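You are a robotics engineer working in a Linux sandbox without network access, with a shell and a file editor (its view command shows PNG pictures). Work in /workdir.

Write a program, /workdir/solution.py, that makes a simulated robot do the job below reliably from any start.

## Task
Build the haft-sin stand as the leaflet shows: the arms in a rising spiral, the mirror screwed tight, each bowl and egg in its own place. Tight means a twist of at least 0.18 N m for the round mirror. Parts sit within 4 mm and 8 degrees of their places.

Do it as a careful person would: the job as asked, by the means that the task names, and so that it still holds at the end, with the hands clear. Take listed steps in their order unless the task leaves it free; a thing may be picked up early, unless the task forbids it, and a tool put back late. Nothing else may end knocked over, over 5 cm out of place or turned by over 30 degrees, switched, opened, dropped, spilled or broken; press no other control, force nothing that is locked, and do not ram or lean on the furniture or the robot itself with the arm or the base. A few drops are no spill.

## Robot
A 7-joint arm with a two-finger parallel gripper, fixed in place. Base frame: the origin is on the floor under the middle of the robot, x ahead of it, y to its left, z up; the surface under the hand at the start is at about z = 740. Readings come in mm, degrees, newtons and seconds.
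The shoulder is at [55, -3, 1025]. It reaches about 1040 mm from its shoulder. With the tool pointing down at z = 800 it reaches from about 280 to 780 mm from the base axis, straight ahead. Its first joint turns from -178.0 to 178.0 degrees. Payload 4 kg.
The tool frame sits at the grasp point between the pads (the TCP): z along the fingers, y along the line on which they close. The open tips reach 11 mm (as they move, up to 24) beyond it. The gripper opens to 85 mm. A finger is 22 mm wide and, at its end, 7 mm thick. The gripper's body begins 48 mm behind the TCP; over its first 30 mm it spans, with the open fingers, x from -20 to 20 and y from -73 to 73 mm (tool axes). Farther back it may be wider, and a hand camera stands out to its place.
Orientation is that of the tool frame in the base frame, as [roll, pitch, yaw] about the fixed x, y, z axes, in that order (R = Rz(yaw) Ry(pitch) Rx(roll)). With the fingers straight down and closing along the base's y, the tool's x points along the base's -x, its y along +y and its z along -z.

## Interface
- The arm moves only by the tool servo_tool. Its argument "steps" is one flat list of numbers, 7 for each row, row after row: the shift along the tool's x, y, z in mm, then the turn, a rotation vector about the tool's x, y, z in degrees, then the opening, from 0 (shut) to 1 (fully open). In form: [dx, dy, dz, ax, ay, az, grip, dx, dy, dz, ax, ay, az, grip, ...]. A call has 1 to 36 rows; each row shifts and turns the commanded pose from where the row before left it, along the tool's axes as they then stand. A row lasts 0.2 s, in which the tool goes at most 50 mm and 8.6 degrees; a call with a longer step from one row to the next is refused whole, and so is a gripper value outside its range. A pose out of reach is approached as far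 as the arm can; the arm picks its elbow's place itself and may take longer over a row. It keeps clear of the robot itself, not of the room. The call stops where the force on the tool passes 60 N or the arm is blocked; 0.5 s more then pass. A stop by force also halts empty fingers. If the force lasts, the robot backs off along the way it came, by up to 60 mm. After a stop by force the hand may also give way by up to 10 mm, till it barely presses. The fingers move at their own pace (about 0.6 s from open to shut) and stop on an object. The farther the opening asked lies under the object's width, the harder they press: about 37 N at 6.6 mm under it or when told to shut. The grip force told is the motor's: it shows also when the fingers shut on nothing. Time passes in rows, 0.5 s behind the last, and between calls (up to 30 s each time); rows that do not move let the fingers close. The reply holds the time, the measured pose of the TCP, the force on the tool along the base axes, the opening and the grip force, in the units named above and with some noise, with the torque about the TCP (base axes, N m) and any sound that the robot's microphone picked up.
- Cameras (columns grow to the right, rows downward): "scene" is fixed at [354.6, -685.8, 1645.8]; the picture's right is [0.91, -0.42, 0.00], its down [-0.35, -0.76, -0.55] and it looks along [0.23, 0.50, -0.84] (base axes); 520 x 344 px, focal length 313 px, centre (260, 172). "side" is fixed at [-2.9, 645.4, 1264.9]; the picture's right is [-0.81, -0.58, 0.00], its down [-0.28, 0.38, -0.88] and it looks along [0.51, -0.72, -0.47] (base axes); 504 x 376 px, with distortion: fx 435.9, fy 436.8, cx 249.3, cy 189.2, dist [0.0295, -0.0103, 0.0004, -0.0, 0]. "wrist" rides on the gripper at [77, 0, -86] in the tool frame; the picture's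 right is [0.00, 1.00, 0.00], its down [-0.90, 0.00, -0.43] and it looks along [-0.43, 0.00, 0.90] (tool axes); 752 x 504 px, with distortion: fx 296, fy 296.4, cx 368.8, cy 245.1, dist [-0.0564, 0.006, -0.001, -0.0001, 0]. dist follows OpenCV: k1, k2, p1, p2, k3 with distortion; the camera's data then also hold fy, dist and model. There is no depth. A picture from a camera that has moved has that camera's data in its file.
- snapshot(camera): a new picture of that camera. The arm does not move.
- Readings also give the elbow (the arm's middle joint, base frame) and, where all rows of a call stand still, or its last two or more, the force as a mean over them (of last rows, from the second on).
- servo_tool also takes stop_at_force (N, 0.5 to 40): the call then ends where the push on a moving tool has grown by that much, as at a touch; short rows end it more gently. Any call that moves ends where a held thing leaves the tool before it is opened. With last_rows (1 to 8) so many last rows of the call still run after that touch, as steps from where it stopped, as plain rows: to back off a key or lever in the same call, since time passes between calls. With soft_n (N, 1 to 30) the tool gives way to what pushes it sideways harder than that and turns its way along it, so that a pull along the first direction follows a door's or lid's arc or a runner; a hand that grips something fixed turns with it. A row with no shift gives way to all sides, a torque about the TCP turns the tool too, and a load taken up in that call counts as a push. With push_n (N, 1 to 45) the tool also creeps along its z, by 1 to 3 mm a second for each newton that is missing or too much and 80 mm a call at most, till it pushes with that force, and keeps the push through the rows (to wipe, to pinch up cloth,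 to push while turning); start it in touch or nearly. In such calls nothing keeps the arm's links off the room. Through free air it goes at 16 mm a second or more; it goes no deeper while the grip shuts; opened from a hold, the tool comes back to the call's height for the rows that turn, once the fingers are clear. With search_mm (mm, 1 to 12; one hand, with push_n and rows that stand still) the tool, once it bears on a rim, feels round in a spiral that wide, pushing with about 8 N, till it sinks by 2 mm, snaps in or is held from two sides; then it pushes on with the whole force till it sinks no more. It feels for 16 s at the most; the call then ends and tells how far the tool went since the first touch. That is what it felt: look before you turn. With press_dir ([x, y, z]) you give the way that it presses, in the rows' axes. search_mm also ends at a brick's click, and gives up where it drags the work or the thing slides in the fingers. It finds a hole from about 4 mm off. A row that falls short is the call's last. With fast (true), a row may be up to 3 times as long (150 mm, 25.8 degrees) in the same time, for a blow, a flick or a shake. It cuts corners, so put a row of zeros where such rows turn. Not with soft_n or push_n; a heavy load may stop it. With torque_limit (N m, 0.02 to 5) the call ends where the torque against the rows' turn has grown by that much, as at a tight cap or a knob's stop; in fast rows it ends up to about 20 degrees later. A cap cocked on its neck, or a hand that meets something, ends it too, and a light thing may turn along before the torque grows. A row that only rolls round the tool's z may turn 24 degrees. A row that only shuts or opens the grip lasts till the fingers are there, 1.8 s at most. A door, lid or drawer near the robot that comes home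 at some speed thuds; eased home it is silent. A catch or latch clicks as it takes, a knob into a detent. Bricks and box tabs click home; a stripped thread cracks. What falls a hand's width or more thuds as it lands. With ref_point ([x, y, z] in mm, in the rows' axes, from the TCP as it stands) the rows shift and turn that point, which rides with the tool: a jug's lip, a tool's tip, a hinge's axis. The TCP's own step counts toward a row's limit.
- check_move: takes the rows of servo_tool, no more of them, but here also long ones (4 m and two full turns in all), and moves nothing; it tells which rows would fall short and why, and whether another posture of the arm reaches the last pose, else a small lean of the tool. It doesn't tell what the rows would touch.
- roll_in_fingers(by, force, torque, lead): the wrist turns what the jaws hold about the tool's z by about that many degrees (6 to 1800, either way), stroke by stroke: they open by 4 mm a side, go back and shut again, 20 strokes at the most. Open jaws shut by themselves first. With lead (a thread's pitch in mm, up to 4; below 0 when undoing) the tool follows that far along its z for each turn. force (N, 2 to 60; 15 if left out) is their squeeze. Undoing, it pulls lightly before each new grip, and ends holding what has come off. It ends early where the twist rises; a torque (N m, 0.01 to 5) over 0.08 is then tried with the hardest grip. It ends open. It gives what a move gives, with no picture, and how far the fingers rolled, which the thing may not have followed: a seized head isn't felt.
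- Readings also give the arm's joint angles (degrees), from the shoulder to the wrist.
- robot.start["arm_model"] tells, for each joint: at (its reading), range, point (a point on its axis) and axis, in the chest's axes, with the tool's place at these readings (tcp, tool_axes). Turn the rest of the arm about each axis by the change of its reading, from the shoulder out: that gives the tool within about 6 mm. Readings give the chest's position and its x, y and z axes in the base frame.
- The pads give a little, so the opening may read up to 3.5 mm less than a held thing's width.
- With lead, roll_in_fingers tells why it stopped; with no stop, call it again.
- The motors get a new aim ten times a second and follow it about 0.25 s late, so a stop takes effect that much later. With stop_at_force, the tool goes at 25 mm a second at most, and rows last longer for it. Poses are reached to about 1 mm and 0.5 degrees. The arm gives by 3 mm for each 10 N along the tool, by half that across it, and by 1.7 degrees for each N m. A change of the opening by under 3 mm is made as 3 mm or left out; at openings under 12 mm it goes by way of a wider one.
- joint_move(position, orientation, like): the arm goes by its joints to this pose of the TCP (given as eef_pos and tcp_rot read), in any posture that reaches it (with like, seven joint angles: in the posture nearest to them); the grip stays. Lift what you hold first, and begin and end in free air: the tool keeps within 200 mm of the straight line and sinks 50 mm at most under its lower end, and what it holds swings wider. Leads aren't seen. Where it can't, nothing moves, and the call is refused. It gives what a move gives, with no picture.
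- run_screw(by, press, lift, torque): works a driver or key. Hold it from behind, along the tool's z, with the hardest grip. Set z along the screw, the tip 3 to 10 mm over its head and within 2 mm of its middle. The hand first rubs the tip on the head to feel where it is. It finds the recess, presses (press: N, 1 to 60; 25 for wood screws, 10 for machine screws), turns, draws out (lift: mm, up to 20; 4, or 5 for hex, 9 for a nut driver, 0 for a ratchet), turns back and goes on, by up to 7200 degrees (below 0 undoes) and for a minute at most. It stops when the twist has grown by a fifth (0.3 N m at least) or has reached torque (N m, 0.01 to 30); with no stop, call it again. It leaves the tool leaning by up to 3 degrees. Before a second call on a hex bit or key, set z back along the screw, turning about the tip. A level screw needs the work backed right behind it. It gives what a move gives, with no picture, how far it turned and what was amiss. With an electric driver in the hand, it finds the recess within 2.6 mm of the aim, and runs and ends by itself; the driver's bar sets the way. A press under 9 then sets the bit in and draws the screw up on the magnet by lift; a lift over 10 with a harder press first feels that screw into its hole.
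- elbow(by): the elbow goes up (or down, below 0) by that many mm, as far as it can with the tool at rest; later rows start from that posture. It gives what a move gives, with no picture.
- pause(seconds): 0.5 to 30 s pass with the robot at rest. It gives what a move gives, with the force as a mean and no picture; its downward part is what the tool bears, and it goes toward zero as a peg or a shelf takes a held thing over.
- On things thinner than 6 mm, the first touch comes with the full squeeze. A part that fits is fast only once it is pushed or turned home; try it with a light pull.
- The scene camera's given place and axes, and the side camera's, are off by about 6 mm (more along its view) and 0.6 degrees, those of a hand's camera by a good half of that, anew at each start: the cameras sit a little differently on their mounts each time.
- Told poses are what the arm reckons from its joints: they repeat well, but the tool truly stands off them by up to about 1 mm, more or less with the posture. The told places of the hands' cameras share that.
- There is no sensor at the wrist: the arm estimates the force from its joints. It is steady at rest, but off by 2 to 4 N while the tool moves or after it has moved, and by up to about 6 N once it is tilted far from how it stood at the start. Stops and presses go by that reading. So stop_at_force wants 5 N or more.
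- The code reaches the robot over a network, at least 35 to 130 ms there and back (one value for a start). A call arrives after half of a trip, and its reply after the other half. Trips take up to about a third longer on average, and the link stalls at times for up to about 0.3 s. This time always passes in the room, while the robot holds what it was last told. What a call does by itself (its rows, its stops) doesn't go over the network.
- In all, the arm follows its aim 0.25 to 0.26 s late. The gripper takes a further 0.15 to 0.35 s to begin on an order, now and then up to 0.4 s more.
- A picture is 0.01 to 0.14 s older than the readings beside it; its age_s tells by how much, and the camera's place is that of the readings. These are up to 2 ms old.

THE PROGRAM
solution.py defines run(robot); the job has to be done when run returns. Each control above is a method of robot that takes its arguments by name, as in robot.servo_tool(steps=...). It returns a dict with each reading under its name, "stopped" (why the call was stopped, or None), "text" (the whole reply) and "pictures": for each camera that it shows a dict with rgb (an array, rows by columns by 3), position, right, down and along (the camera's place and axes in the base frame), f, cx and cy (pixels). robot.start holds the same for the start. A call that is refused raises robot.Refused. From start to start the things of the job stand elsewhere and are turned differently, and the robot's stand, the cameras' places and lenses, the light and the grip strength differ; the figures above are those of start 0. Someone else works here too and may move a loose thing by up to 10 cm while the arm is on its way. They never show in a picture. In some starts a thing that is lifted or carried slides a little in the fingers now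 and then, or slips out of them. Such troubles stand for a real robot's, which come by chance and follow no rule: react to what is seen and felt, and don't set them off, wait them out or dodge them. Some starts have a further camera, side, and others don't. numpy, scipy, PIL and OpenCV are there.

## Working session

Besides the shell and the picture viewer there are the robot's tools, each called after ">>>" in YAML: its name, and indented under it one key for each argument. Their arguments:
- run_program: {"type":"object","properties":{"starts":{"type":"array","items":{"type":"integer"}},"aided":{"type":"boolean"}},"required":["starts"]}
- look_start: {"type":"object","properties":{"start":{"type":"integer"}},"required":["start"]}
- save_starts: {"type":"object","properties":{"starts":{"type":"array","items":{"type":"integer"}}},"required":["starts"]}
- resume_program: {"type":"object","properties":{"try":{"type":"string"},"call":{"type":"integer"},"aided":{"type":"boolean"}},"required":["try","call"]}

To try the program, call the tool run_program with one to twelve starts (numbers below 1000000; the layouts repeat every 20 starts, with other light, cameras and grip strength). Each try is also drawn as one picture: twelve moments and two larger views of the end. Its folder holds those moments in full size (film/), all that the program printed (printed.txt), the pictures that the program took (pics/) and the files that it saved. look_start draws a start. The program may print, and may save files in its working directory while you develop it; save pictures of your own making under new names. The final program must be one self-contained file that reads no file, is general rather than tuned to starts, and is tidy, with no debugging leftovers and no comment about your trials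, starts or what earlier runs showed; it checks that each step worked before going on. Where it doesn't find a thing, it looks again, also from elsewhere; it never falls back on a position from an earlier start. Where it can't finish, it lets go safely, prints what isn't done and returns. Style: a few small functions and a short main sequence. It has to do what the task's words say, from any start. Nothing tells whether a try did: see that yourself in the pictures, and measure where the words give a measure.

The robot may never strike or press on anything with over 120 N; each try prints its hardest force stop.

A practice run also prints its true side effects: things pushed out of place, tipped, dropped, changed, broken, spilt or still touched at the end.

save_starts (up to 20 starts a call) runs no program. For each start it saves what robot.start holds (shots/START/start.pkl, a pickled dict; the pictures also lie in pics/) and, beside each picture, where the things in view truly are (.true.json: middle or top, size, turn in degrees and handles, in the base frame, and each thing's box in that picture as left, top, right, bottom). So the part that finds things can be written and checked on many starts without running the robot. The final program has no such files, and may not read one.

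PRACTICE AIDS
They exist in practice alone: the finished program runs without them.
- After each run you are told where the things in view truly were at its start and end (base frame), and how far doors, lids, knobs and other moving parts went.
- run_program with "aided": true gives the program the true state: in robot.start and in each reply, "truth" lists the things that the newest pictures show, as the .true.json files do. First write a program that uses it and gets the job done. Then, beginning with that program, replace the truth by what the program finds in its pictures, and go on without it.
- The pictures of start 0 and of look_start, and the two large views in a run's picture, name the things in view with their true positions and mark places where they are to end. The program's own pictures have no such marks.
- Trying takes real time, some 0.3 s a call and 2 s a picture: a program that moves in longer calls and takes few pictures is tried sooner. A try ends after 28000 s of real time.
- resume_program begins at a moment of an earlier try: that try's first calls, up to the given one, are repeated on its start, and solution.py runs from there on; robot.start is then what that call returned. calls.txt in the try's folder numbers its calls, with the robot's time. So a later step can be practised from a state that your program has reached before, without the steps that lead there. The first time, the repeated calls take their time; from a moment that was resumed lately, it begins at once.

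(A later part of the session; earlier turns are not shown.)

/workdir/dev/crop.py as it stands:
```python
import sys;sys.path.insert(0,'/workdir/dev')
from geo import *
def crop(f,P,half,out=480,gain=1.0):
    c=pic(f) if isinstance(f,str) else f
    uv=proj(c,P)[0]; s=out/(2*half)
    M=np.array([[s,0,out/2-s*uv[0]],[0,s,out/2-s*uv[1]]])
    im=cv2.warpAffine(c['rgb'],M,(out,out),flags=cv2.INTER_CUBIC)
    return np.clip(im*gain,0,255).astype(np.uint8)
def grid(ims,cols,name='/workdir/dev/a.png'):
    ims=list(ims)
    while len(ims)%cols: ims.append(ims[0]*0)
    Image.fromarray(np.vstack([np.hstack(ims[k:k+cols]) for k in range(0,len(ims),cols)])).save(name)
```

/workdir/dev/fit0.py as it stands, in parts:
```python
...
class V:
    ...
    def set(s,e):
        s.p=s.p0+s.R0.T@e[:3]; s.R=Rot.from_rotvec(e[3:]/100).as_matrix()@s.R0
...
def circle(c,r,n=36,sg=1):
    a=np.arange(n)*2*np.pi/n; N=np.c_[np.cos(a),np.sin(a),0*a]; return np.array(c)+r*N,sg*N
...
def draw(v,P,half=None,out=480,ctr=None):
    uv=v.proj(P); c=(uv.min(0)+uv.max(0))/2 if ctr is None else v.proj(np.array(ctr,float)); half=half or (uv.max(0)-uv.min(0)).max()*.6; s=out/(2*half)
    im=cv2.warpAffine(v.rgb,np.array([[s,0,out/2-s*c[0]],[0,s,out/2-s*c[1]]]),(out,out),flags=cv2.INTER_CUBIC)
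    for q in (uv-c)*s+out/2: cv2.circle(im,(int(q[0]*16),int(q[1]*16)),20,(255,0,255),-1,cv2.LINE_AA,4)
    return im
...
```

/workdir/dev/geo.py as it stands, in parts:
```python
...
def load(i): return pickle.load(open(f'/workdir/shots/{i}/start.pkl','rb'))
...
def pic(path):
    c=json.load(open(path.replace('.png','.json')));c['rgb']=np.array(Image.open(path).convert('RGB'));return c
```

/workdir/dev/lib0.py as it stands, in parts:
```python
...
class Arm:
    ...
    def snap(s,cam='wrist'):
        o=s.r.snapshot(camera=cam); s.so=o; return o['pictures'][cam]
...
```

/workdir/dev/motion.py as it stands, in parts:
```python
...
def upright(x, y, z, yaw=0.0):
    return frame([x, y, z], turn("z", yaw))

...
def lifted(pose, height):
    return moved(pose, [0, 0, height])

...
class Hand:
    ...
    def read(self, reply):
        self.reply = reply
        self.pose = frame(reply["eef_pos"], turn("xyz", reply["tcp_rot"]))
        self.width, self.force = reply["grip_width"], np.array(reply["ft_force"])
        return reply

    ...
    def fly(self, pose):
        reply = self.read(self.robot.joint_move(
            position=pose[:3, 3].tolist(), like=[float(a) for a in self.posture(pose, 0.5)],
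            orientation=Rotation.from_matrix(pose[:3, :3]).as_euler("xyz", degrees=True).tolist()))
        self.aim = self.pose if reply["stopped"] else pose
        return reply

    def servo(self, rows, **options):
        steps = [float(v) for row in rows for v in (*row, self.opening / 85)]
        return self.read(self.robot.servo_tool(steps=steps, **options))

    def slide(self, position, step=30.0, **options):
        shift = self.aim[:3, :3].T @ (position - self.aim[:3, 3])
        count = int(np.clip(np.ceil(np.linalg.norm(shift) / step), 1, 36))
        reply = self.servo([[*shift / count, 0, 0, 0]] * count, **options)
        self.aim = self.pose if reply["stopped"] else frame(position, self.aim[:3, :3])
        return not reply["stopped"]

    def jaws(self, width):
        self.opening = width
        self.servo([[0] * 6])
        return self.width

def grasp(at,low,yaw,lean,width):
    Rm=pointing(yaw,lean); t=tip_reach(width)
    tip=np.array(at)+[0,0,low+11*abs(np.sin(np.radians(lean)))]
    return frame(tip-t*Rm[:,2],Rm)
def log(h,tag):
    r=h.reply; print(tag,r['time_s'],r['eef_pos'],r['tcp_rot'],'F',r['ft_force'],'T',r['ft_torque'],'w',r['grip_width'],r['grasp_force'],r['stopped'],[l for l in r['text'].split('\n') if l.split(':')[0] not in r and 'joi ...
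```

```bash
cd /workdir/dev; cut -c1-130 ../runs/011_start0/printed.txt | head -70; python3 -c "
from crop import *
import glob
ims=[]
for f in sorted(glob.glob('/workdir/runs/011_start0/pics/*_wrist.png'))[-17:-1]:
    c=pic(f); print(f)
    ims.append(crop(c,[628,-98,900],110,out=380))
grid(ims,4)
"
```

```text
grip 453.7 [627.3, -97.9, 907.3] [-179.9, 0.0, 1.9] F [-0.6, -2.9, 0.4] T [-0.12, 0.06, 0.07] w 52.8 33.6 None []
more 0 0 456.2 [627.5, -97.5, 907.2] [-179.9, 0.0, -27.9] F [1.1, -1.7, -1.6] T [-0.11, 0.15, 0.18] w 52.8 34.0 None []
more 0 1 458.8 [627.6, -97.2, 907.2] [-179.9, 0.1, -58.1] F [1.3, -0.1, -3.0] T [-0.19, 0.15, 0.17] w 52.8 33.9 None []
more 0 2 460.6 [628.0, -97.1, 907.2] [180.0, 0.1, -88.0] F [-0.2, -0.5, -2.8] T [-0.05, 0.03, 0.27] w 52.8 34.4 None []
more 0 3 462.5 [628.4, -97.3, 906.9] [180.0, 0.1, -118.1] F [4.1, 0.6, -4.7] T [-0.02, 0.19, 0.32] w 52.8 34.1 None []
more 1 0 477.7 [627.7, -98.1, 907.3] [-179.9, 0.1, 32.0] F [1.1, -3.1, 2.5] T [-0.09, 0.2, 0.3] w 52.4 34.9 None []
more 1 1 479.4 [627.5, -97.7, 907.3] [-179.8, 0.1, 2.0] F [1.9, -0.9, 1.3] T [-0.26, 0.16, 0.13] w 52.4 35.1 None []
more 1 2 481.2 [627.6, -97.4, 907.2] [-179.8, 0.1, -27.8] F [1.0, -1.0, 3.1] T [-0.17, 0.17, 0.0] w 52.4 34.9 None []
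more 1 3 483.4 [627.8, -97.3, 907.1] [-179.9, 0.1, -57.8] F [0.9, -1.5, -0.1] T [0.09, 0.02, 0.1] w 52.4 34.4 None []
more 1 4 485.2 [628.0, -97.3, 907.1] [-179.9, 0.1, -87.9] F [1.0, -0.5, -0.6] T [-0.1, 0.03, -0.02] w 52.4 35.2 None []
more 1 5 487.0 [628.1, -97.3, 906.9] [-179.9, 0.1, -118.2] F [4.0, -1.5, -2.0] T [0.04, 0.02, 0.09] w 52.4 34.7 None []
more 2 0 500.6 [627.7, -98.0, 907.4] [-179.8, -0.1, 32.1] F [2.2, -1.1, 1.2] T [0.1, 0.26, 0.13] w 52.8 34.0 None []
more 2 1 502.4 [627.6, -97.9, 907.2] [-179.8, -0.1, 2.0] F [1.1, -0.9, 1.9] T [-0.19, 0.29, 0.13] w 52.8 34.4 None []
more 2 2 504.2 [627.6, -97.9, 907.1] [-179.9, -0.1, -28.0] F [1.1, -1.3, 1.5] T [0.12, 0.09, 0.19] w 52.8 34.1 None []
more 2 3 506.0 [627.7, -97.8, 907.0] [-179.9, -0.1, -58.3] F [3.6, -2.3, -1.0] T [-0.06, 0.12, 0.28] w 52.8 33.7 None []
more 2 4 507.8 [627.8, -97.8, 907.0] [-179.9, -0.1, -88.2] F [4.5, -2.8, 0.8] T [0.25, 0.14, 0.2] w 52.8 33.7 None []
more 2 5 509.5 [627.9, -97.8, 906.9] [-180.0, -0.1, -118.1] F [4.4, -1.4, -0.6] T [-0.05, 0.16, 0.27] w 52.8 34.1 None []
more 3 0 523.0 [627.6, -98.0, 907.4] [-180.0, -0.2, 32.1] F [0.6, -2.4, 2.4] T [-0.18, 0.17, 0.05] w 52.8 34.1 None []
more 3 1 524.8 [627.6, -97.8, 907.3] [180.0, -0.2, 1.9] F [-0.2, -3.0, 2.1] T [0.16, 0.11, 0.08] w 52.8 34.5 None []
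more 3 2 526.6 [627.6, -97.6, 907.2] [180.0, -0.1, -28.2] F [1.4, -3.0, 1.3] T [0.16, 0.12, 0.17] w 52.8 33.9 None []
more 3 3 528.4 [627.7, -97.4, 907.0] [179.9, -0.1, -58.1] F [0.9, -2.5, -0.3] T [-0.01, 0.11, 0.08] w 52.8 33.6 None []
more 3 4 530.1 [627.8, -97.3, 906.9] [179.9, -0.1, -88.2] F [0.2, -0.8, -1.3] T [-0.08, 0.07, -0.02] w 52.8 34.1 None []
more 3 5 532.3 [628.0, -97.3, 906.8] [179.9, -0.1, -118.2] F [4.2, -0.5, -0.8] T [-0.01, 0.33, 0.25] w 52.8 34.3 None []
more 4 0 546.0 [627.9, -97.8, 907.4] [-179.9, -0.2, 32.3] F [1.1, -1.0, 2.3] T [0.2, 0.1, 0.0] w 52.8 34.5 None []
more 4 1 547.8 [627.9, -97.6, 907.1] [-179.9, -0.2, 2.2] F [4.2, -1.8, 1.1] T [-0.18, 0.27, 0.18] w 52.8 34.6 None []
more 4 2 549.5 [627.9, -97.6, 907.0] [-179.9, -0.2, -28.1] F [4.2, -1.5, 2.0] T [-0.04, 0.41, 0.09] w 52.8 34.0 None []
more 4 3 551.3 [628.0, -97.6, 906.9] [-179.9, -0.2, -57.9] F [3.5, -3.2, 1.3] T [0.2, 0.19, 0.19] w 52.8 33.9 None []
more 4 4 553.1 [627.9, -97.6, 906.9] [-180.0, -0.2, -88.1] F [2.5, -3.1, -0.2] T [0.0, 0.04, 0.19] w 52.8 33.9 None []
more 4 5 554.9 [627.9, -97.6, 906.8] [-180.0, -0.1, -117.9] F [4.0, -2.3, -0.1] T [0.21, 0.16, 0.16] w 52.8 33.9 None []
more 5 0 568.3 [627.6, -98.2, 907.3] [-180.0, 0.0, 32.1] F [4.3, -2.8, 1.0] T [-0.23, 1.23, 0.13] w 53.2 34.0 None []
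more 5 1 570.1 [627.8, -97.7, 907.2] [-179.9, 0.0, 2.3] F [1.2, -2.1, 1.2] T [0.01, 0.27, 0.15] w 53.2 33.7 None []
more 5 2 571.9 [627.8, -97.6, 907.1] [-179.9, 0.0, -28.0] F [1.5, -1.4, 2.3] T [-0.06, 0.09, 0.28] w 53.2 33.4 None []
more 5 3 573.6 [627.9, -97.5, 907.0] [-179.9, 0.0, -57.9] F [1.4, -1.0, 2.2] T [-0.03, 0.18, 0.1] w 53.2 34.2 None []
more 5 4 575.4 [627.9, -97.5, 907.0] [-179.9, 0.0, -87.9] F [3.0, -2.2, 0.9] T [0.1, 0.26, 0.18] w 53.2 33.5 None []
more 5 5 577.2 [628.0, -97.6, 906.9] [-179.9, 0.0, -117.9] F [3.4, -1.9, 0.7] T [0.02, 0.06, 0.11] w 53.2 33.3 None []
more 6 0 590.8 [627.7, -97.7, 907.3] [-179.8, 0.0, 32.1] F [0.8, -1.1, 2.5] T [-0.16, 0.18, 0.05] w 52.4 34.2 None []
more 6 1 592.6 [627.7, -97.6, 907.2] [-179.8, 0.0, 2.1] F [1.0, -1.6, 1.4] T [-0.16, 0.14, 0.14] w 52.4 34.0 None []
more 6 2 594.4 [627.7, -97.5, 907.1] [-179.8, 0.0, -28.1] F [1.7, -1.6, 2.5] T [-0.1, 0.17, 0.09] w 52.4 34.0 None []
more 6 3 596.2 [627.8, -97.5, 907.0] [-179.9, 0.0, -57.9] F [1.2, -0.3, -1.2] T [-0.06, 0.24, 0.07] w 52.4 34.5 None []
more 6 4 597.9 [627.9, -97.5, 906.9] [-179.9, 0.0, -88.2] F [-0.3, -0.1, -0.3] T [-0.2, -0.05, 0.18] w 52.4 34.3 None []
more 6 5 599.7 [628.0, -97.5, 906.8] [-180.0, 0.0, -118.3] F [3.0, -0.9, 0.1] T [-0.24, -0.03, 0.04] w 52.4 34.5 None []
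more 7 0 613.1 [627.8, -97.7, 907.3] [-179.8, -0.2, 32.0] F [0.4, -1.3, 2.2] T [0.1, 0.07, 0.01] w 52.4 33.6 None []
more 7 1 614.9 [627.8, -97.6, 907.3] [-179.8, -0.2, 1.9] F [0.7, -1.2, 2.8] T [-0.08, 0.11, 0.0] w 52.4 34.1 None []
more 7 2 616.7 [627.8, -97.6, 907.2] [-179.8, -0.1, -28.1] F [0.9, -1.5, 1.4] T [-0.05, 0.04, 0.28] w 52.4 34.4 None []
more 7 3 618.5 [627.9, -97.6, 907.1] [-179.8, -0.1, -58.1] F [3.2, -2.4, 1.0] T [0.09, 0.33, 0.1] w 52.4 34.1 None []
more 7 4 620.3 [627.8, -97.6, 907.0] [-179.9, -0.1, -88.3] F [4.0, -2.2, 0.4] T [0.06, 0.14, 0.16] w 52.4 34.7 None []
more 7 5 622.1 [627.9, -97.6, 906.9] [-180.0, -0.1, -117.9] F [1.0, -1.2, -0.6] T [0.07, 0.1, 0.03] w 52.4 34.0 None []
more 8 0 635.4 [627.8, -97.7, 907.5] [-179.8, -0.2, 32.3] F [2.0, -1.7, 1.2] T [-0.28, 0.38, 0.16] w 52.0 33.9 None []
more 8 1 637.2 [627.8, -97.6, 907.4] [-179.9, -0.2, 1.9] F [0.9, -1.4, 1.4] T [0.23, -0.01, 0.03] w 52.0 34.1 None []
more 8 2 639.0 [627.8, -97.5, 907.2] [-179.8, -0.2, -27.8] F [0.7, -1.8, 2.3] T [0.02, 0.22, 0.23] w 52.4 33.9 None []
more 8 3 640.8 [627.9, -97.5, 907.1] [-179.8, -0.1, -57.9] F [2.7, -2.4, 1.1] T [-0.08, -0.07, 0.06] w 52.4 33.4 None []
more 8 4 642.6 [627.9, -97.6, 907.1] [-179.8, -0.1, -88.1] F [4.1, -3.2, 0.4] T [-0.13, 0.23, 0.23] w 52.4 33.5 None []
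more 8 5 644.3 [627.9, -97.6, 907.0] [-179.8, -0.1, -117.8] F [5.1, -2.4, -0.4] T [0.01, 0.37, 0.17] w 52.4 34.0 None []
more 9 0 658.2 [627.9, -97.7, 907.5] [-179.8, -0.1, 32.1] F [0.9, -0.3, 1.1] T [0.01, 0.17, 0.11] w 51.6 32.6 None []
more 9 1 660.1 [627.9, -97.7, 907.4] [-179.8, -0.2, 2.1] F [-0.2, 0.0, 1.7] T [-0.04, 0.03, 0.2] w 52.0 32.3 None []
more 9 2 661.9 [628.0, -97.7, 907.3] [-179.8, -0.1, -28.0] F [1.8, -1.3, 1.4] T [0.13, 0.35, 0.09] w 52.0 32.2 None []
more 9 3 663.7 [628.0, -97.7, 907.2] [-179.8, -0.1, -58.0] F [4.2, -1.6, 1.4] T [0.05, 0.34, 0.1] w 52.0 32.0 None []
more 9 4 665.5 [627.8, -97.8, 907.2] [-179.8, -0.1, -87.9] F [4.0, -2.7, 0.8] T [-0.01, 0.15, 0.14] w 52.0 32.1 None []
more 9 5 667.2 [627.8, -97.8, 907.1] [-179.8, -0.1, -118.0] F [4.3, -1.2, 1.4] T [-0.01, 0.18, 0.09] w 52.0 31.8 None []
more 10 0 681.5 [627.7, -97.8, 907.5] [180.0, -0.2, 32.1] F [0.1, -2.5, 2.9] T [0.26, 0.0, 0.06] w 50.0 32.1 None []
more 10 1 683.3 [627.7, -97.8, 907.4] [180.0, -0.2, 2.1] F [0.6, -0.7, 2.4] T [-0.05, 0.15, 0.08] w 50.0 31.8 None []
more 10 2 685.1 [627.7, -97.7, 907.3] [-180.0, -0.2, -28.2] F [1.9, -0.8, 1.5] T [-0.16, 0.2, 0.21] w 50.0 31.1 None []
more 10 3 686.9 [627.7, -97.7, 907.2] [-180.0, -0.1, -57.9] F [0.3, -0.8, -0.1] T [-0.03, 0.07, -0.06] w 50.0 31.4 None []
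more 10 4 689.4 [627.7, -97.7, 907.1] [-180.0, -0.1, -88.0] F [0.5, -0.5, -0.6] T [-0.25, 0.16, 0.16] w 50.0 31.0 None []
more 10 5 691.2 [627.7, -97.7, 907.0] [-180.0, -0.1, -117.9] F [0.1, -0.4, 0.0] T [-0.04, 0.15, -0.06] w 50.0 30.9 None []
more 11 0 705.7 [628.1, -97.6, 907.7] [-179.9, 0.0, 31.9] F [1.5, -1.4, -0.8] T [0.06, 0.23, -0.03] w 27.6 36.1 None []
more 11 1 707.9 [628.1, -97.7, 907.7] [-179.9, 0.0, 2.0] F [0.1, -0.5, -1.4] T [0.13, 0.0, 0.11] w 27.6 37.3 None []
more 11 2 709.7 [628.1, -97.9, 907.6] [-179.9, 0.1, -28.3] F [0.6, -0.7, -0.3] T [-0.01, 0.14, -0.08] w 27.6 36.8 None []
more 11 3 711.8 [628.0, -98.0, 907.4] [180.0, 0.1, -58.4] F [-1.0, -2.8, -1.7] T [-0.04, 0.36, 0.16] w 27.6 37.1 None []
more 11 4 713.6 [627.8, -98.1, 907.3] [-180.0, 0.1, -88.0] F [0.9, -2.0, -0.9] T [-0.18, 0.56, 0.05] w 27.6 36.7 None []
/workdir/runs/011_start0/pics/244_wrist.png
/workdir/runs/011_start0/pics/254_wrist.png
/workdir/runs/011_start0/pics/265_wrist.png
/workdir/runs/011_start0/pics/276_wrist.png
/workdir/runs/011_start0/pics/287_wrist.png
/workdir/runs/011_start0/pics/297_wrist.png
/workdir/runs/011_start0/pics/308_wrist.png
/workdir/runs/011_start0/pics/319_wrist.png
/workdir/runs/011_start0/pics/329_wrist.png
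/workdir/runs/011_start0/pics/340_wrist.png
/workdir/runs/011_start0/pics/351_wrist.png
/workdir/runs/011_start0/pics/361_wrist.png
/workdir/runs/011_start0/pics/372_wrist.png
/workdir/runs/011_start0/pics/382_wrist.png
/workdir/runs/011_start0/pics/393_wrist.png
/workdir/runs/011_start0/pics/395_wrist.png
```

View /workdir/dev/a.png

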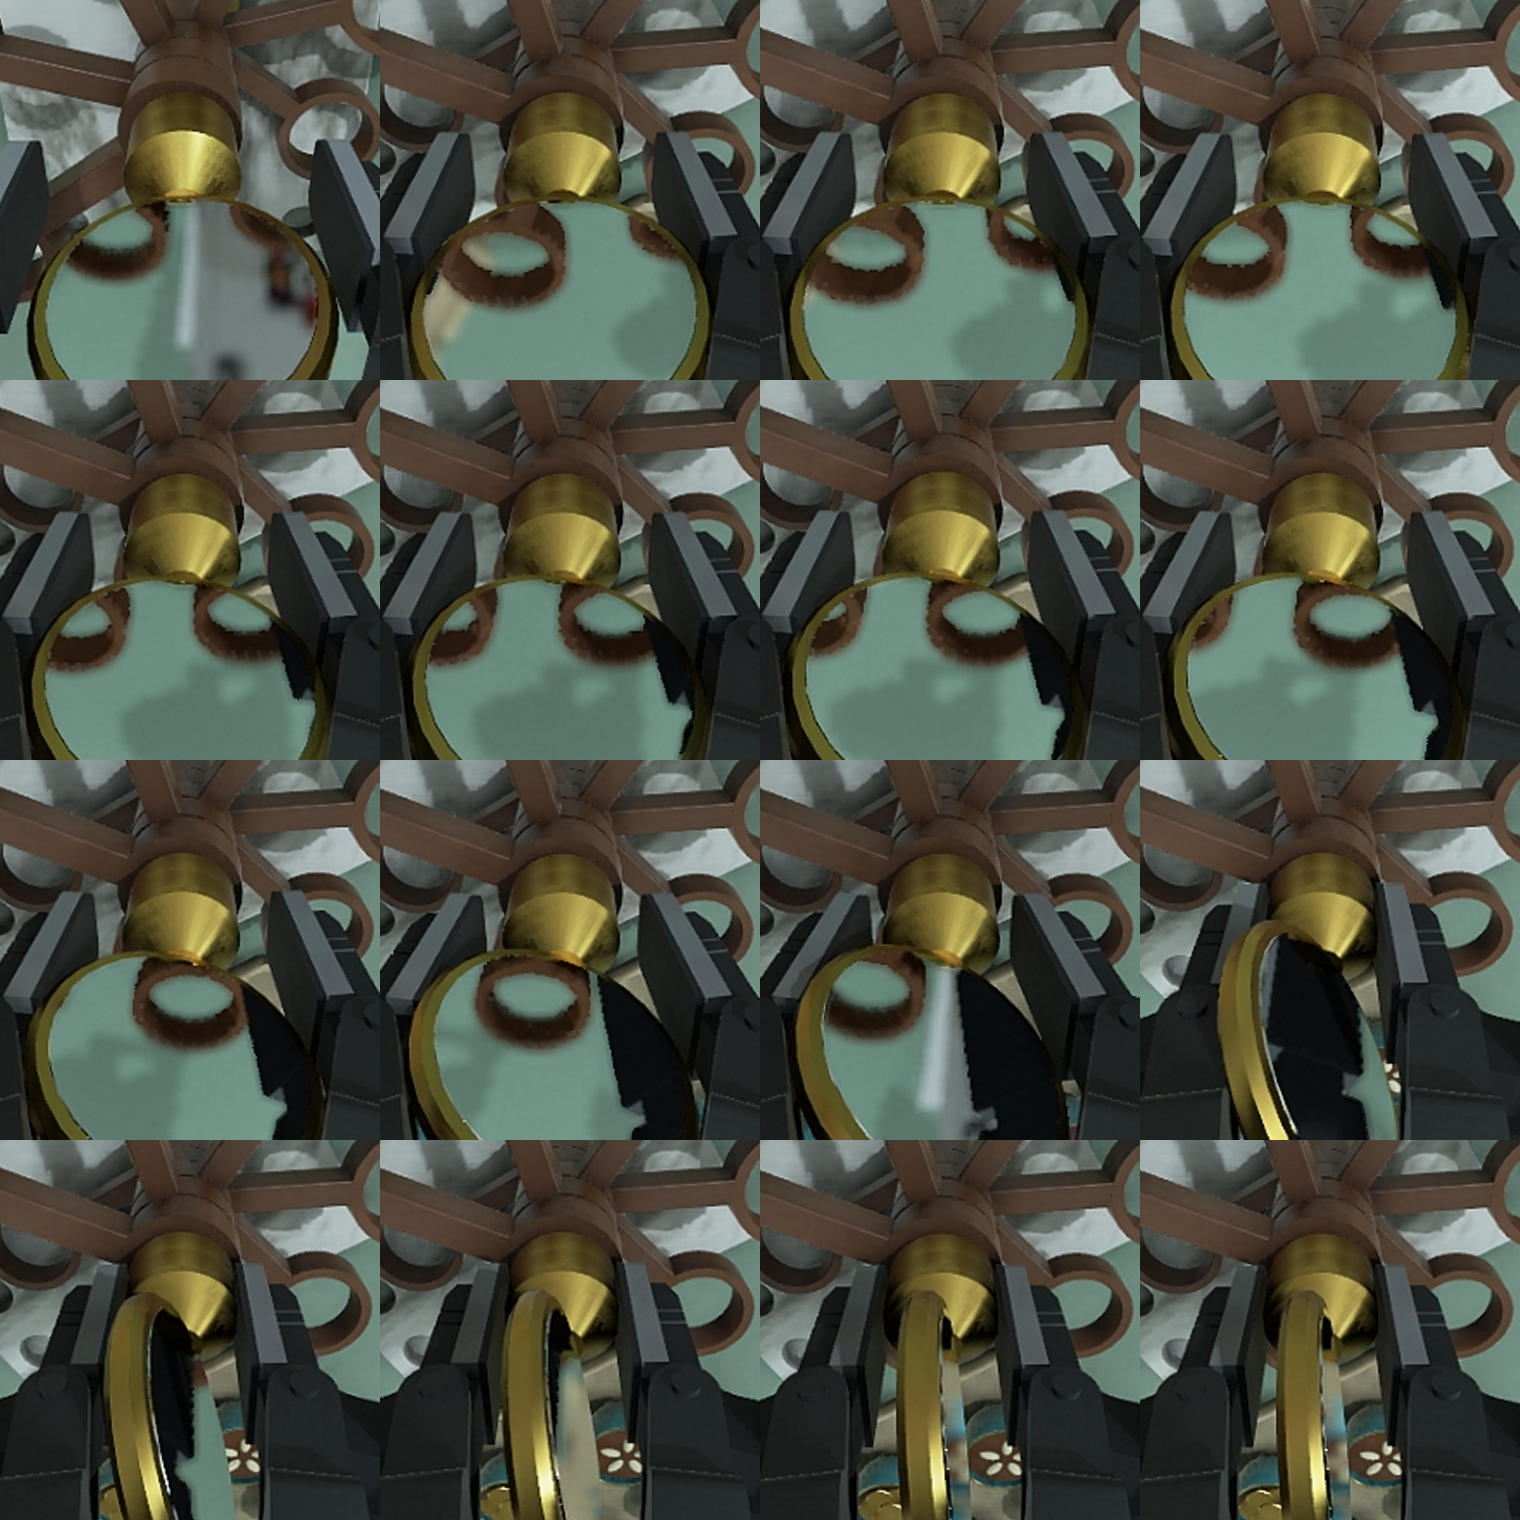

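```bash
cd /workdir; ls runs/011_start0 runs/008_start0 runs/008_start0/pics runs/009_start0/pics; cat runs/008_start0/printed.txt | cut -c1-260; python3 -c "
import pickle
s=pickle.load(open('shots/0/start.pkl','rb')); print(s.keys()); print(s['text'])"; sed -n 90,130p runs/009_start0/calls.txt | tr '\n' ';'
```

```text
runs/008_start0:
calls.txt
film
film.png
pics
printed.txt
solution.py

runs/008_start0/pics:
127_wrist.json
127_wrist.png
130_wrist.json
130_wrist.png
133_wrist.json
133_wrist.png
135_wrist.json
135_wrist.png
141_wrist.json
141_wrist.png
149_wrist.json
149_wrist.png
157_wrist.json
157_wrist.png

runs/009_start0/pics:
173_wrist.json
173_wrist.png
189_wrist.json
189_wrist.png
191_wrist.json
191_wrist.png

runs/011_start0:
calls.txt
film
film.png
pics
printed.txt
solution.py
down 250.0 [404.2, -450.3, 778.1] [179.9, -0.1, 95.6] F [1.6, -0.7, -0.3] T [-0.07, 0.38, 0.28] w 44.0 0.0 None []
grip 251.2 [404.1, -450.1, 777.9] [179.8, -0.1, 95.6] F [1.4, -0.5, -0.5] T [-0.17, 0.23, 0.17] w 28.0 36.7 None []
up 253.1 [404.2, -449.9, 947.6] [179.9, -0.2, 95.6] F [1.0, 0.0, -2.6] T [-0.06, 0.29, 0.08] w 28.0 37.1 None []
over 257.8 [627.9, -98.0, 925.0] [180.0, 0.1, 79.9] F [1.3, -0.8, -1.4] T [-0.13, 0.26, 0.04] w 28.0 37.0 None []
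touch 3.9 260.4 [628.2, -98.6, 909.9] [179.9, 0.1, 79.9] F [-0.1, -0.6, 3.8] T [0.09, 0.5, 0.17] w 28.0 36.5 None []
turn 3.8 262.7 [627.7, -98.1, 909.8] [179.9, 0.1, 20.3] F [-2.0, -0.5, 3.9] T [-0.01, 0.34, 0.07] w 28.0 36.6 None []
[-3.0, 42.6, 13.5, 69.6, -9.6, 68.9, 36.8]
turn 3.6 266.1 [627.6, -97.3, 909.6] [179.9, 0.0, -39.7] F [-1.1, 1.5, 3.2] T [-0.02, 0.25, 0.09] w 28.0 36.6 None []
[3.8, 43.9, 27.1, 70.0, -19.5, 70.5, -16.6]
turn 3.4 268.7 [628.4, -97.0, 909.4] [179.9, 0.2, -99.7] F [0.7, 1.1, 1.3] T [-0.16, 0.13, 0.25] w 28.0 37.1 None []
[9.7, 46.4, 40.2, 70.1, -29.3, 73.5, -70.1]
open 270.7 [628.3, -97.0, 909.3] [179.9, 0.2, -99.8] F [0.5, -0.6, -1.1] T [-0.13, 0.1, 0.22] w 66.4 0.0 None []
back 279.6 [628.3, -98.4, 909.5] [-179.8, 0.1, 79.8] F [1.3, -0.4, -0.5] T [-0.18, 0.26, 0.21] w 66.4 0.0 None []
grip 280.9 [628.0, -98.3, 909.5] [-179.8, 0.1, 79.8] F [0.0, -0.3, 0.2] T [-0.08, 0.26, 0.21] w 27.6 36.7 None []
turn 3.3 283.1 [627.7, -97.9, 909.3] [-179.8, 0.0, 20.1] F [-4.0, -0.2, 6.0] T [0.12, 0.01, 0.01] w 27.6 36.8 None []
[-4.3, 42.6, 11.3, 69.4, -8.3, 68.8, 35.7]
turn 3.1 286.1 [627.8, -97.5, 909.1] [-179.8, 0.1, -39.9] F [-2.2, 1.3, 2.5] T [-0.06, 0.2, 0.2] w 27.6 37.3 None []
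[2.7, 43.7, 25.0, 70.0, -18.3, 70.1, -17.4]
turn 2.9 288.3 [628.1, -97.4, 908.9] [-179.8, 0.2, -99.9] F [-1.6, 0.7, 3.6] T [0.01, 0.11, 0.1] w 27.6 37.2 None []
[9.0, 45.9, 38.4, 70.5, -28.1, 72.6, -71.0]
open 290.1 [628.0, -97.5, 908.9] [-179.9, 0.2, -100.0] F [-0.8, -0.4, -0.5] T [-0.01, -0.01, 0.08] w 66.8 0.1 None []
back 299.0 [627.8, -98.7, 908.6] [-179.8, 0.1, 79.9] F [0.2, 0.3, 0.1] T [-0.01, 0.08, 0.21] w 66.8 0.0 None []
grip 300.2 [628.0, -98.0, 909.2] [179.9, 0.1, 79.9] F [0.8, 0.2, -0.5] T [-0.11, 0.15, 0.12] w 27.6 36.8 None []
turn 3.0 302.4 [627.8, -97.8, 909.0] [179.9, 0.1, 19.9] F [0.3, -0.6, 3.6] T [0.04, 0.24, 0.26] w 27.6 36.5 None []
[-4.0, 42.6, 11.5, 69.5, -8.1, 68.7, 35.3]
turn 2.9 304.5 [627.9, -97.6, 908.9] [179.9, 0.2, -39.8] F [0.9, 0.2, 2.8] T [-0.02, 0.33, 0.2] w 27.6 37.2 None []
[2.8, 43.9, 25.1, 69.7, -18.2, 70.5, -17.5]
turn 2.7 306.7 [628.2, -97.5, 908.7] [179.8, 0.2, -99.7] F [1.0, 0.2, 3.7] T [-0.11, 0.2, 0.32] w 27.6 36.7 None []
[8.8, 46.2, 38.4, 70.0, -28.1, 73.1, -70.8]
open 308.5 [628.2, -97.5, 908.7] [179.8, 0.2, -99.7] F [1.3, -1.1, -0.9] T [-0.13, 0.09, 0.29] w 66.8 0.1 None []
back 317.4 [628.0, -98.5, 908.7] [-179.9, 0.1, 79.9] F [0.9, -0.6, 0.3] T [0.02, 0.08, 0.03] w 66.8 0.0 None []
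grip 319.3 [627.9, -98.4, 909.5] [179.8, 0.0, 79.8] F [-0.1, 0.0, 2.5] T [-0.12, 0.16, 0.16] w 27.6 35.6 None []
dict_keys(['stopped', 'text', 'time_s', 'eef_pos', 'tcp_rot', 'ft_force', 'ft_torque', 'grip_width', 'grasp_force', 'joint angles', 'elbow', 'chest position', 'chest axes', 'pictures', 'arm_model'])
time_s: 0.0
eef_pos: [290.3, -356.5, 1029.6]
tcp_rot: [-180.0, 0.0, 180.0]
ft_force: [0.0, 0.0, 0.0]
ft_torque: [0.0, 0.0, 0.0]
grip_width: 85.2
grasp_force: 0.1
joint angles: [-57.3, 16.9, 0.0, 89.4, 0.0, 73.7, -122.7]
elbow: [122.0, -105.9, 1427.0]
chest position: [-0.0, 0.0, 1024.8]
chest axes: [[1.0, -0.0004, 0.0], [0.0004, 1.0, 0.0], [0.0, 0.0, 1.0]]
90 226.8 s joint_move;91 228.1 s joint_move;92 228.2 s snapshot;93 233.4 s joint_move;94 233.5 s snapshot;95 238.7 s joint_move;96 244.1 s joint_move;97 245.4 s servo_tool;98 250.0 s servo_tool;99 251.2 s servo_tool;100 251.2 s snapshot;101 253.1 s servo_tool;102 253.1 s snapshot;103 256.8 s joint_move;104 257.8 s joint_move;105 257.8 s snapshot;106 260.4 s servo_tool;107 260.5 s snapshot;108 262.7 s servo_tool;109 266.1 s servo_tool;110 268.7 s servo_tool;111 270.7 s servo_tool;112 270.8 s snapshot;113 279.6 s joint_move;114 280.9 s servo_tool;115 283.1 s servo_tool;116 286.1 s servo_tool;117 288.3 s servo_tool;118 290.1 s servo_tool;119 290.2 s snapshot;120 299.0 s joint_move;121 300.2 s servo_tool;122 302.4 s servo_tool;123 304.5 s servo_tool;124 306.7 s servo_tool;125 308.5 s servo_tool;126 308.6 s snapshot;127 317.4 s joint_move;128 319.3 s servo_tool;129 322.3 s servo_tool;130 325.2 s servo_tool;
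```

View /workdir/runs/011_start0/film.png

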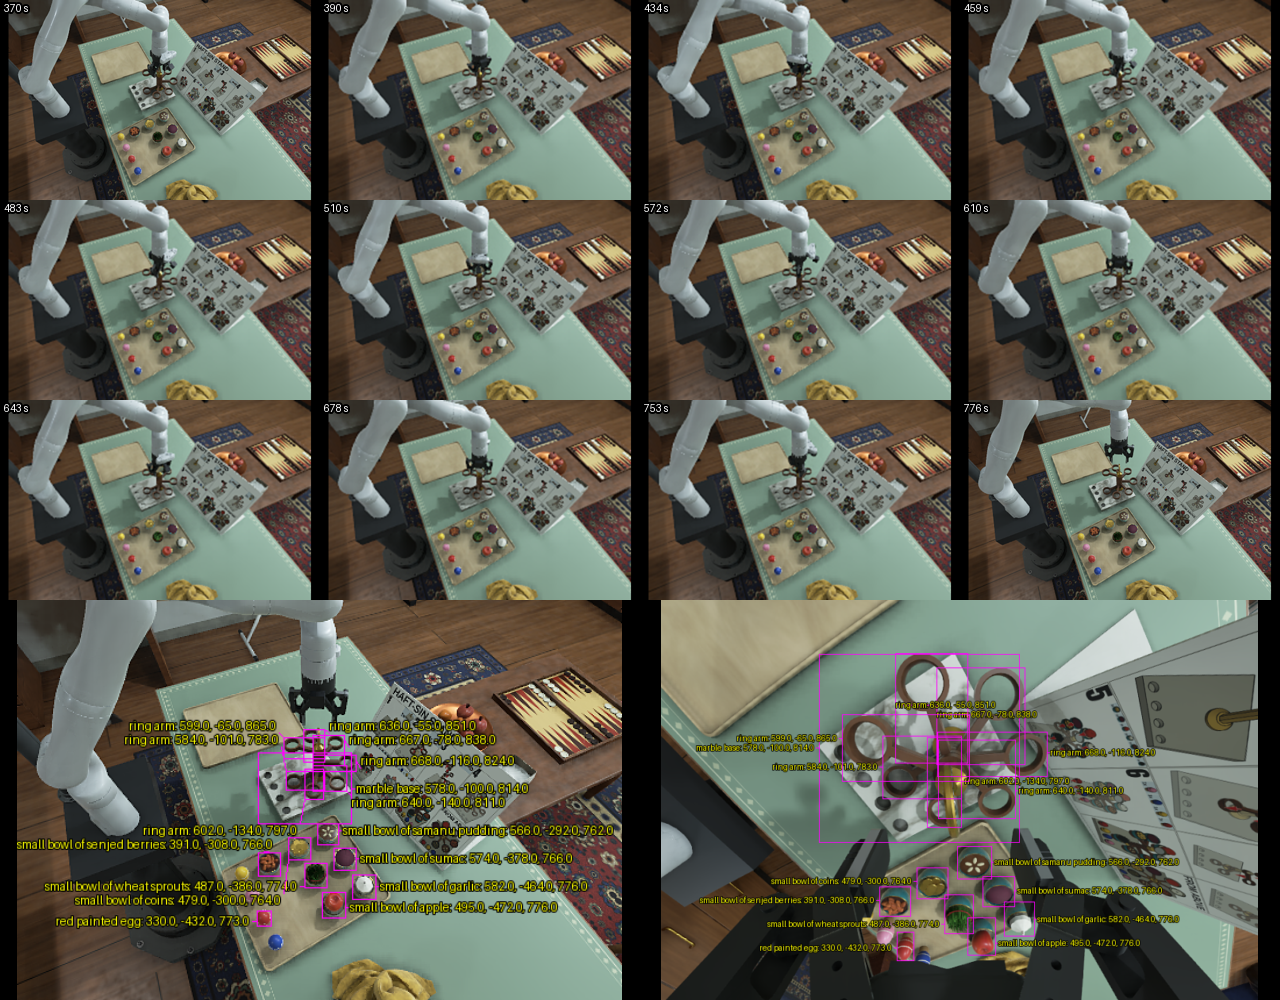

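```bash
cd /workdir/dev; cat > m4.py <<'EOF'
from fit0 import *
import glob
np.set_printoptions(precision=2,suppress=True)
cam=np.array([1.98,-.87,.9,.14,-.23,-.42])
fs=['008_start0/pics/135','008_start0/pics/141','008_start0/pics/149','008_start0/pics/157','009_start0/pics/191','010_start0/pics/199','010_start0/pics/238','011_start0/pics/244','011_start0/pics/308','011_start0/pics/396']
ims=[]
for f in fs:
    try: v=V(pic('/workdir/runs/%s_wrist.png'%f))
    except Exception as e: print(e); continue
    v.set(cam)
    P=np.vstack([circle([628.1,-98.4,z],r,24)[0] for r,z in ((14,877.9),(14,895.9),(17,874))])
    P=P[((v.p-[628.1,-98.4,0])[:2]*(P[:,:2]-[628.1,-98.4])).sum(1)>0]
    ims.append(draw(v,P,half=55,out=380,ctr=[628.1,-98.4,885]))
grid(ims,5)
EOF
ls ../runs/011_start0/pics | tail -4; python3 m4.py
```

```text
395_wrist.json
395_wrist.png
397_wrist.json
397_wrist.png
[Errno 2] No such file or directory: '/workdir/runs/011_start0/pics/396_wrist.json'
```

View /workdir/dev/a.png

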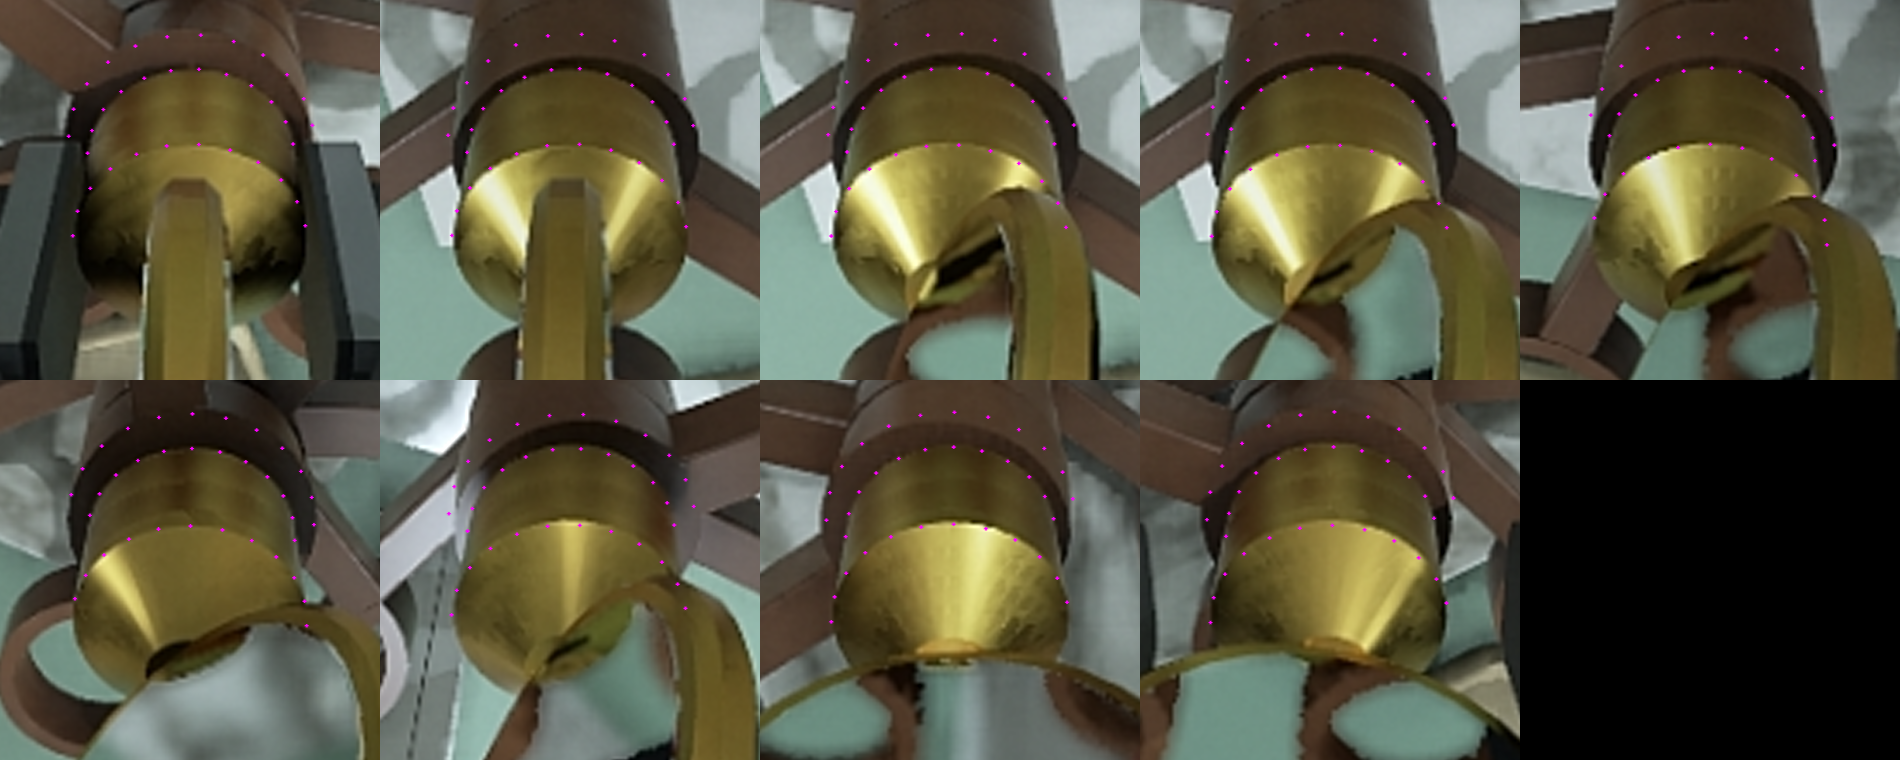

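```bash
cd /workdir; cat dev/leaf.py; ls runs/004_start0/pics runs/003_start0/pics runs/002_start1 | head -70; cp dev/motion.py solution.py; cat >> solution.py <<'EOF'
def run(robot):
    h=Hand(robot); snap=lambda: robot.snapshot(camera='wrist')
    for p in (4,8,14,20):
        h.servo([[0]*6]*10,push_n=p); log(h,'push %d'%p)
    snap(); robot.snapshot(camera='side')
    for j in range(8):
        h.servo([[0,0,0,0,0,7.5]]*4+[[0]*6]*2,push_n=12,torque_limit=.5); log(h,'turn')
    snap()
    h.aim=h.pose; h.slide(h.pose[:3,3]+[0,0,14],step=1,stop_at_force=10); log(h,'pull'); snap()
EOF
```

```text
import sys;sys.path.insert(0,'dev')
from geo import *
bl=np.array([748,-62,740.]);br=np.array([805,-477,740.]);tl=np.array([859,-50,1027.])
u=(br-bl)/np.linalg.norm(br-bl); v=tl-bl; v-=u*(u@v); H=np.linalg.norm(v); v/=H; n=np.cross(u,v)
def rect(f,x0,x1,y0,y1,s=6):
    c=pic(f)
    X,Y=np.meshgrid(np.arange(x0,x1,1/s),np.arange(y1,y0,-1/s))
    P=bl+X[...,None]*u+Y[...,None]*v
    uv=proj(c,P).reshape(*X.shape,2).astype(np.float32)
    return cv2.remap(c['rgb'],uv[...,0],uv[...,1],cv2.INTER_CUBIC)
d='runs/003_start0/pics/%03d_wrist.png'
Image.fromarray(np.hstack([rect(d%k,x,x+120,135,300,4) for k,x in ((8,-5),(11,100),(13,205),(15,310))])).save('dev/a.png')
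Image.fromarray(np.hstack([rect(d%k,x,x+120,-5,160,4) for k,x in ((24,-5),(22,100),(20,205),(17,310))])).save('dev/b.png')
runs/002_start1:
pics

runs/003_start0/pics:
000_scene.json
000_scene.png
000_side.json
000_side.png
000_wrist.json
000_wrist.png
004_wrist.json
004_wrist.png
006_wrist.json
006_wrist.png
008_wrist.json
008_wrist.png
011_wrist.json
011_wrist.png
013_wrist.json
013_wrist.png
015_wrist.json
015_wrist.png
017_wrist.json
017_wrist.png
020_wrist.json
020_wrist.png
022_wrist.json
022_wrist.png
024_wrist.json
024_wrist.png
027_wrist.json
027_wrist.png

runs/004_start0/pics:
000_scene.json
000_scene.png
000_side.json
000_side.png
000_wrist.json
000_wrist.png
003_wrist.json
003_wrist.png
006_wrist.json
006_wrist.png
008_wrist.json
008_wrist.png
010_wrist.json
010_wrist.png
013_wrist.json
013_wrist.png
015_wrist.json
015_wrist.png
017_wrist.json
017_wrist.png
021_wrist.json
021_wrist.png
023_wrist.json
023_wrist.png
028_wrist.json
028_wrist.png
030_wrist.json
030_wrist.png
033_wrist.json
033_wrist.png
035_wrist.json
035_wrist.png
037_wrist.json
037_wrist.png
039_wrist.json
039_wrist.png
```

>>> resume_program:
  try: "008_start0"
  call: 107

```text
start 0: the program ran to its end; ended at 290 s after 17 calls; force stops 0; side effects: haftsin mirror is still touched; picture: runs/012_start0/film.png
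truly, at the start (base frame, mm): marble base middle [578.0, -100.0, 814.0], turned -88.0 degrees; ring arm middle [412.0, 252.0, 753.0], turned 180.0 degrees; ring arm middle [410.0, 189.0, 753.0], turned 0.0 degrees; ring arm middle [412.0, 126.0, 753.0], turned 180.0 degrees; ring arm middle [410.0, 315.0, 753.0], turned 0.0 degrees; ring arm middle [577.0, 315.0, 753.0], turned 180.0 degrees; ring arm middle [574.0, 252.0, 753.0], turned 0.0 degrees; ring arm middle [576.0, 188.0, 753.0], turned 180.0 degrees; small bowl of garlic middle [582.0, -464.0, 776.0], turned -85.0 degrees; small bowl of wheat sprouts middle [487.0, -386.0, 774.0], turned -85.0 degrees; small bowl of samanu pudding middle [566.0, -292.0, 762.0], turned -85.0 degrees; small bowl of senjed berries middle [391.0, -308.0, 766.0], turned -85.0 degrees; small bowl of apple middle [495.0, -472.0, 776.0], turned -85.0 degrees; small bowl of sumac middle [574.0, -378.0, 766.0], turned -85.0 degrees; small bowl of coins middle [479.0, -300.0, 764.0], turned -85.0 degrees; red painted egg middle [330.0, -432.0, 773.0], turned -85.0 degrees
truly, at the end (base frame, mm): marble base middle [578.0, -100.0, 814.0], turned -88.0 degrees; ring arm middle [585.0, -101.0, 783.0], turned -177.0 degrees; ring arm middle [603.0, -134.0, 797.0], turned -126.0 degrees; ring arm middle [640.0, -140.0, 811.0], turned -74.0 degrees; ring arm middle [669.0, -116.0, 825.0], turned -23.0 degrees; ring arm middle [667.0, -78.0, 838.0], turned 28.0 degrees; ring arm middle [636.0, -55.0, 851.0], turned 79.0 degrees; ring arm middle [600.0, -65.0, 864.0], turned 131.0 degrees; small bowl of garlic middle [582.0, -464.0, 776.0], turned -85.0 degrees; small bowl of wheat sprouts middle [487.0, -386.0, 774.0], turned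 -85.0 degrees; small bowl of samanu pudding middle [566.0, -292.0, 762.0], turned -85.0 degrees; small bowl of senjed berries middle [391.0, -308.0, 766.0], turned -85.0 degrees; small bowl of apple middle [495.0, -472.0, 776.0], turned -85.0 degrees; small bowl of sumac middle [574.0, -378.0, 766.0], turned -85.0 degrees; small bowl of coins middle [479.0, -300.0, 764.0], turned -85.0 degrees; red painted egg middle [330.0, -432.0, 773.0], turned -85.0 degrees
push 4 263.1 [627.7, -98.6, 909.9] [179.9, 0.1, 79.9] F [0.3, -0.6, 2.3] T [0.07, 0.47, 0.16] w 28.0 36.6 None []
push 8 265.7 [627.7, -98.6, 909.9] [179.9, 0.1, 79.9] F [-1.0, -0.5, 6.8] T [0.08, 0.56, 0.16] w 28.0 36.2 None []
push 14 268.3 [627.6, -98.6, 909.9] [179.8, 0.1, 79.9] F [-2.9, -0.2, 12.6] T [0.09, 0.63, 0.15] w 28.0 37.0 None []
push 20 270.8 [627.6, -98.6, 909.5] [179.6, 0.1, 79.9] F [-4.7, 0.1, 18.3] T [0.19, 0.6, 0.17] w 28.0 36.9 None []
turn 272.8 [627.7, -98.3, 909.3] [179.7, 0.0, 50.0] F [-2.7, 0.4, 11.0] T [0.1, 0.29, 0.03] w 28.0 37.0 None []
turn 275.0 [627.5, -98.1, 909.1] [179.9, -0.3, 20.1] F [-5.4, 2.0, 10.6] T [-0.23, 0.26, 0.21] w 28.0 36.5 None []
turn 276.8 [627.5, -97.8, 909.0] [-179.8, -0.2, -9.7] F [-4.1, 1.9, 11.9] T [-0.14, 0.36, 0.27] w 28.0 36.7 None []
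turn 278.5 [627.6, -97.3, 908.9] [-179.8, -0.2, -39.6] F [-5.3, 1.7, 12.1] T [-0.2, 0.31, 0.18] w 28.0 36.7 None []
turn 280.3 [628.0, -97.2, 908.8] [-179.8, 0.1, -70.0] F [-3.9, 2.1, 11.0] T [-0.11, 0.45, -0.04] w 28.0 36.7 None []
turn 282.5 [628.2, -97.5, 908.4] [-179.7, 0.2, -99.6] F [-2.0, 0.1, 11.4] T [0.17, 0.28, 0.25] w 28.0 37.2 None []
turn 284.3 [628.4, -97.6, 908.2] [-179.8, 0.3, -129.7] F [-1.7, 0.5, 11.2] T [0.11, 0.28, 0.13] w 28.0 36.8 None []
turn 286.1 [628.6, -97.9, 908.0] [-180.0, 0.4, -159.6] F [-2.7, 1.0, 11.1] T [-0.12, 0.14, 0.09] w 28.0 36.7 None []
pull 289.8 [628.6, -97.5, 908.3] [-180.0, -0.2, -159.8] F [4.3, 0.7, -8.9] T [-0.09, 0.15, 0.02] w 28.0 37.0 None []
```

```bash
cd /workdir; tail -5 runs/012_start0/calls.txt; cp dev/motion.py solution.py; cat >> solution.py <<'EOF'
def run(robot):
    h=Hand(robot); snap=lambda: robot.snapshot(camera='wrist')
    post=np.array([628.1,-98.2,0]); g=grasp([0,0,0],8,0,0,28)
    for k in range(8):
        z=h.pose[2,3]
        h.jaws(66); snap(); h.fly(lifted(upright(*post[:2],0,20 if k==0 else 20)@g,z-g[2,3])); h.jaws(0); log(h,'grip')
        for j in range(6):
            h.servo([[0,0,0,0,0,7.5]]*4+[[0]*6]*2,push_n=12,torque_limit=.45); log(h,'more %d %d'%(k,j))
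            if h.reply['stopped']: break
        if h.reply['stopped']: break
    h.read(robot.pause(seconds=1)); log(h,'pause'); snap()
    h.jaws(66); log(h,'open'); snap()
    h.aim=h.pose; h.slide(h.pose[:3,3]+[0,0,90])
EOF
```

```text
120 284.3 s servo_tool
121 286.1 s servo_tool
122 286.1 s snapshot
123 289.8 s servo_tool
124 289.8 s snapshot
```

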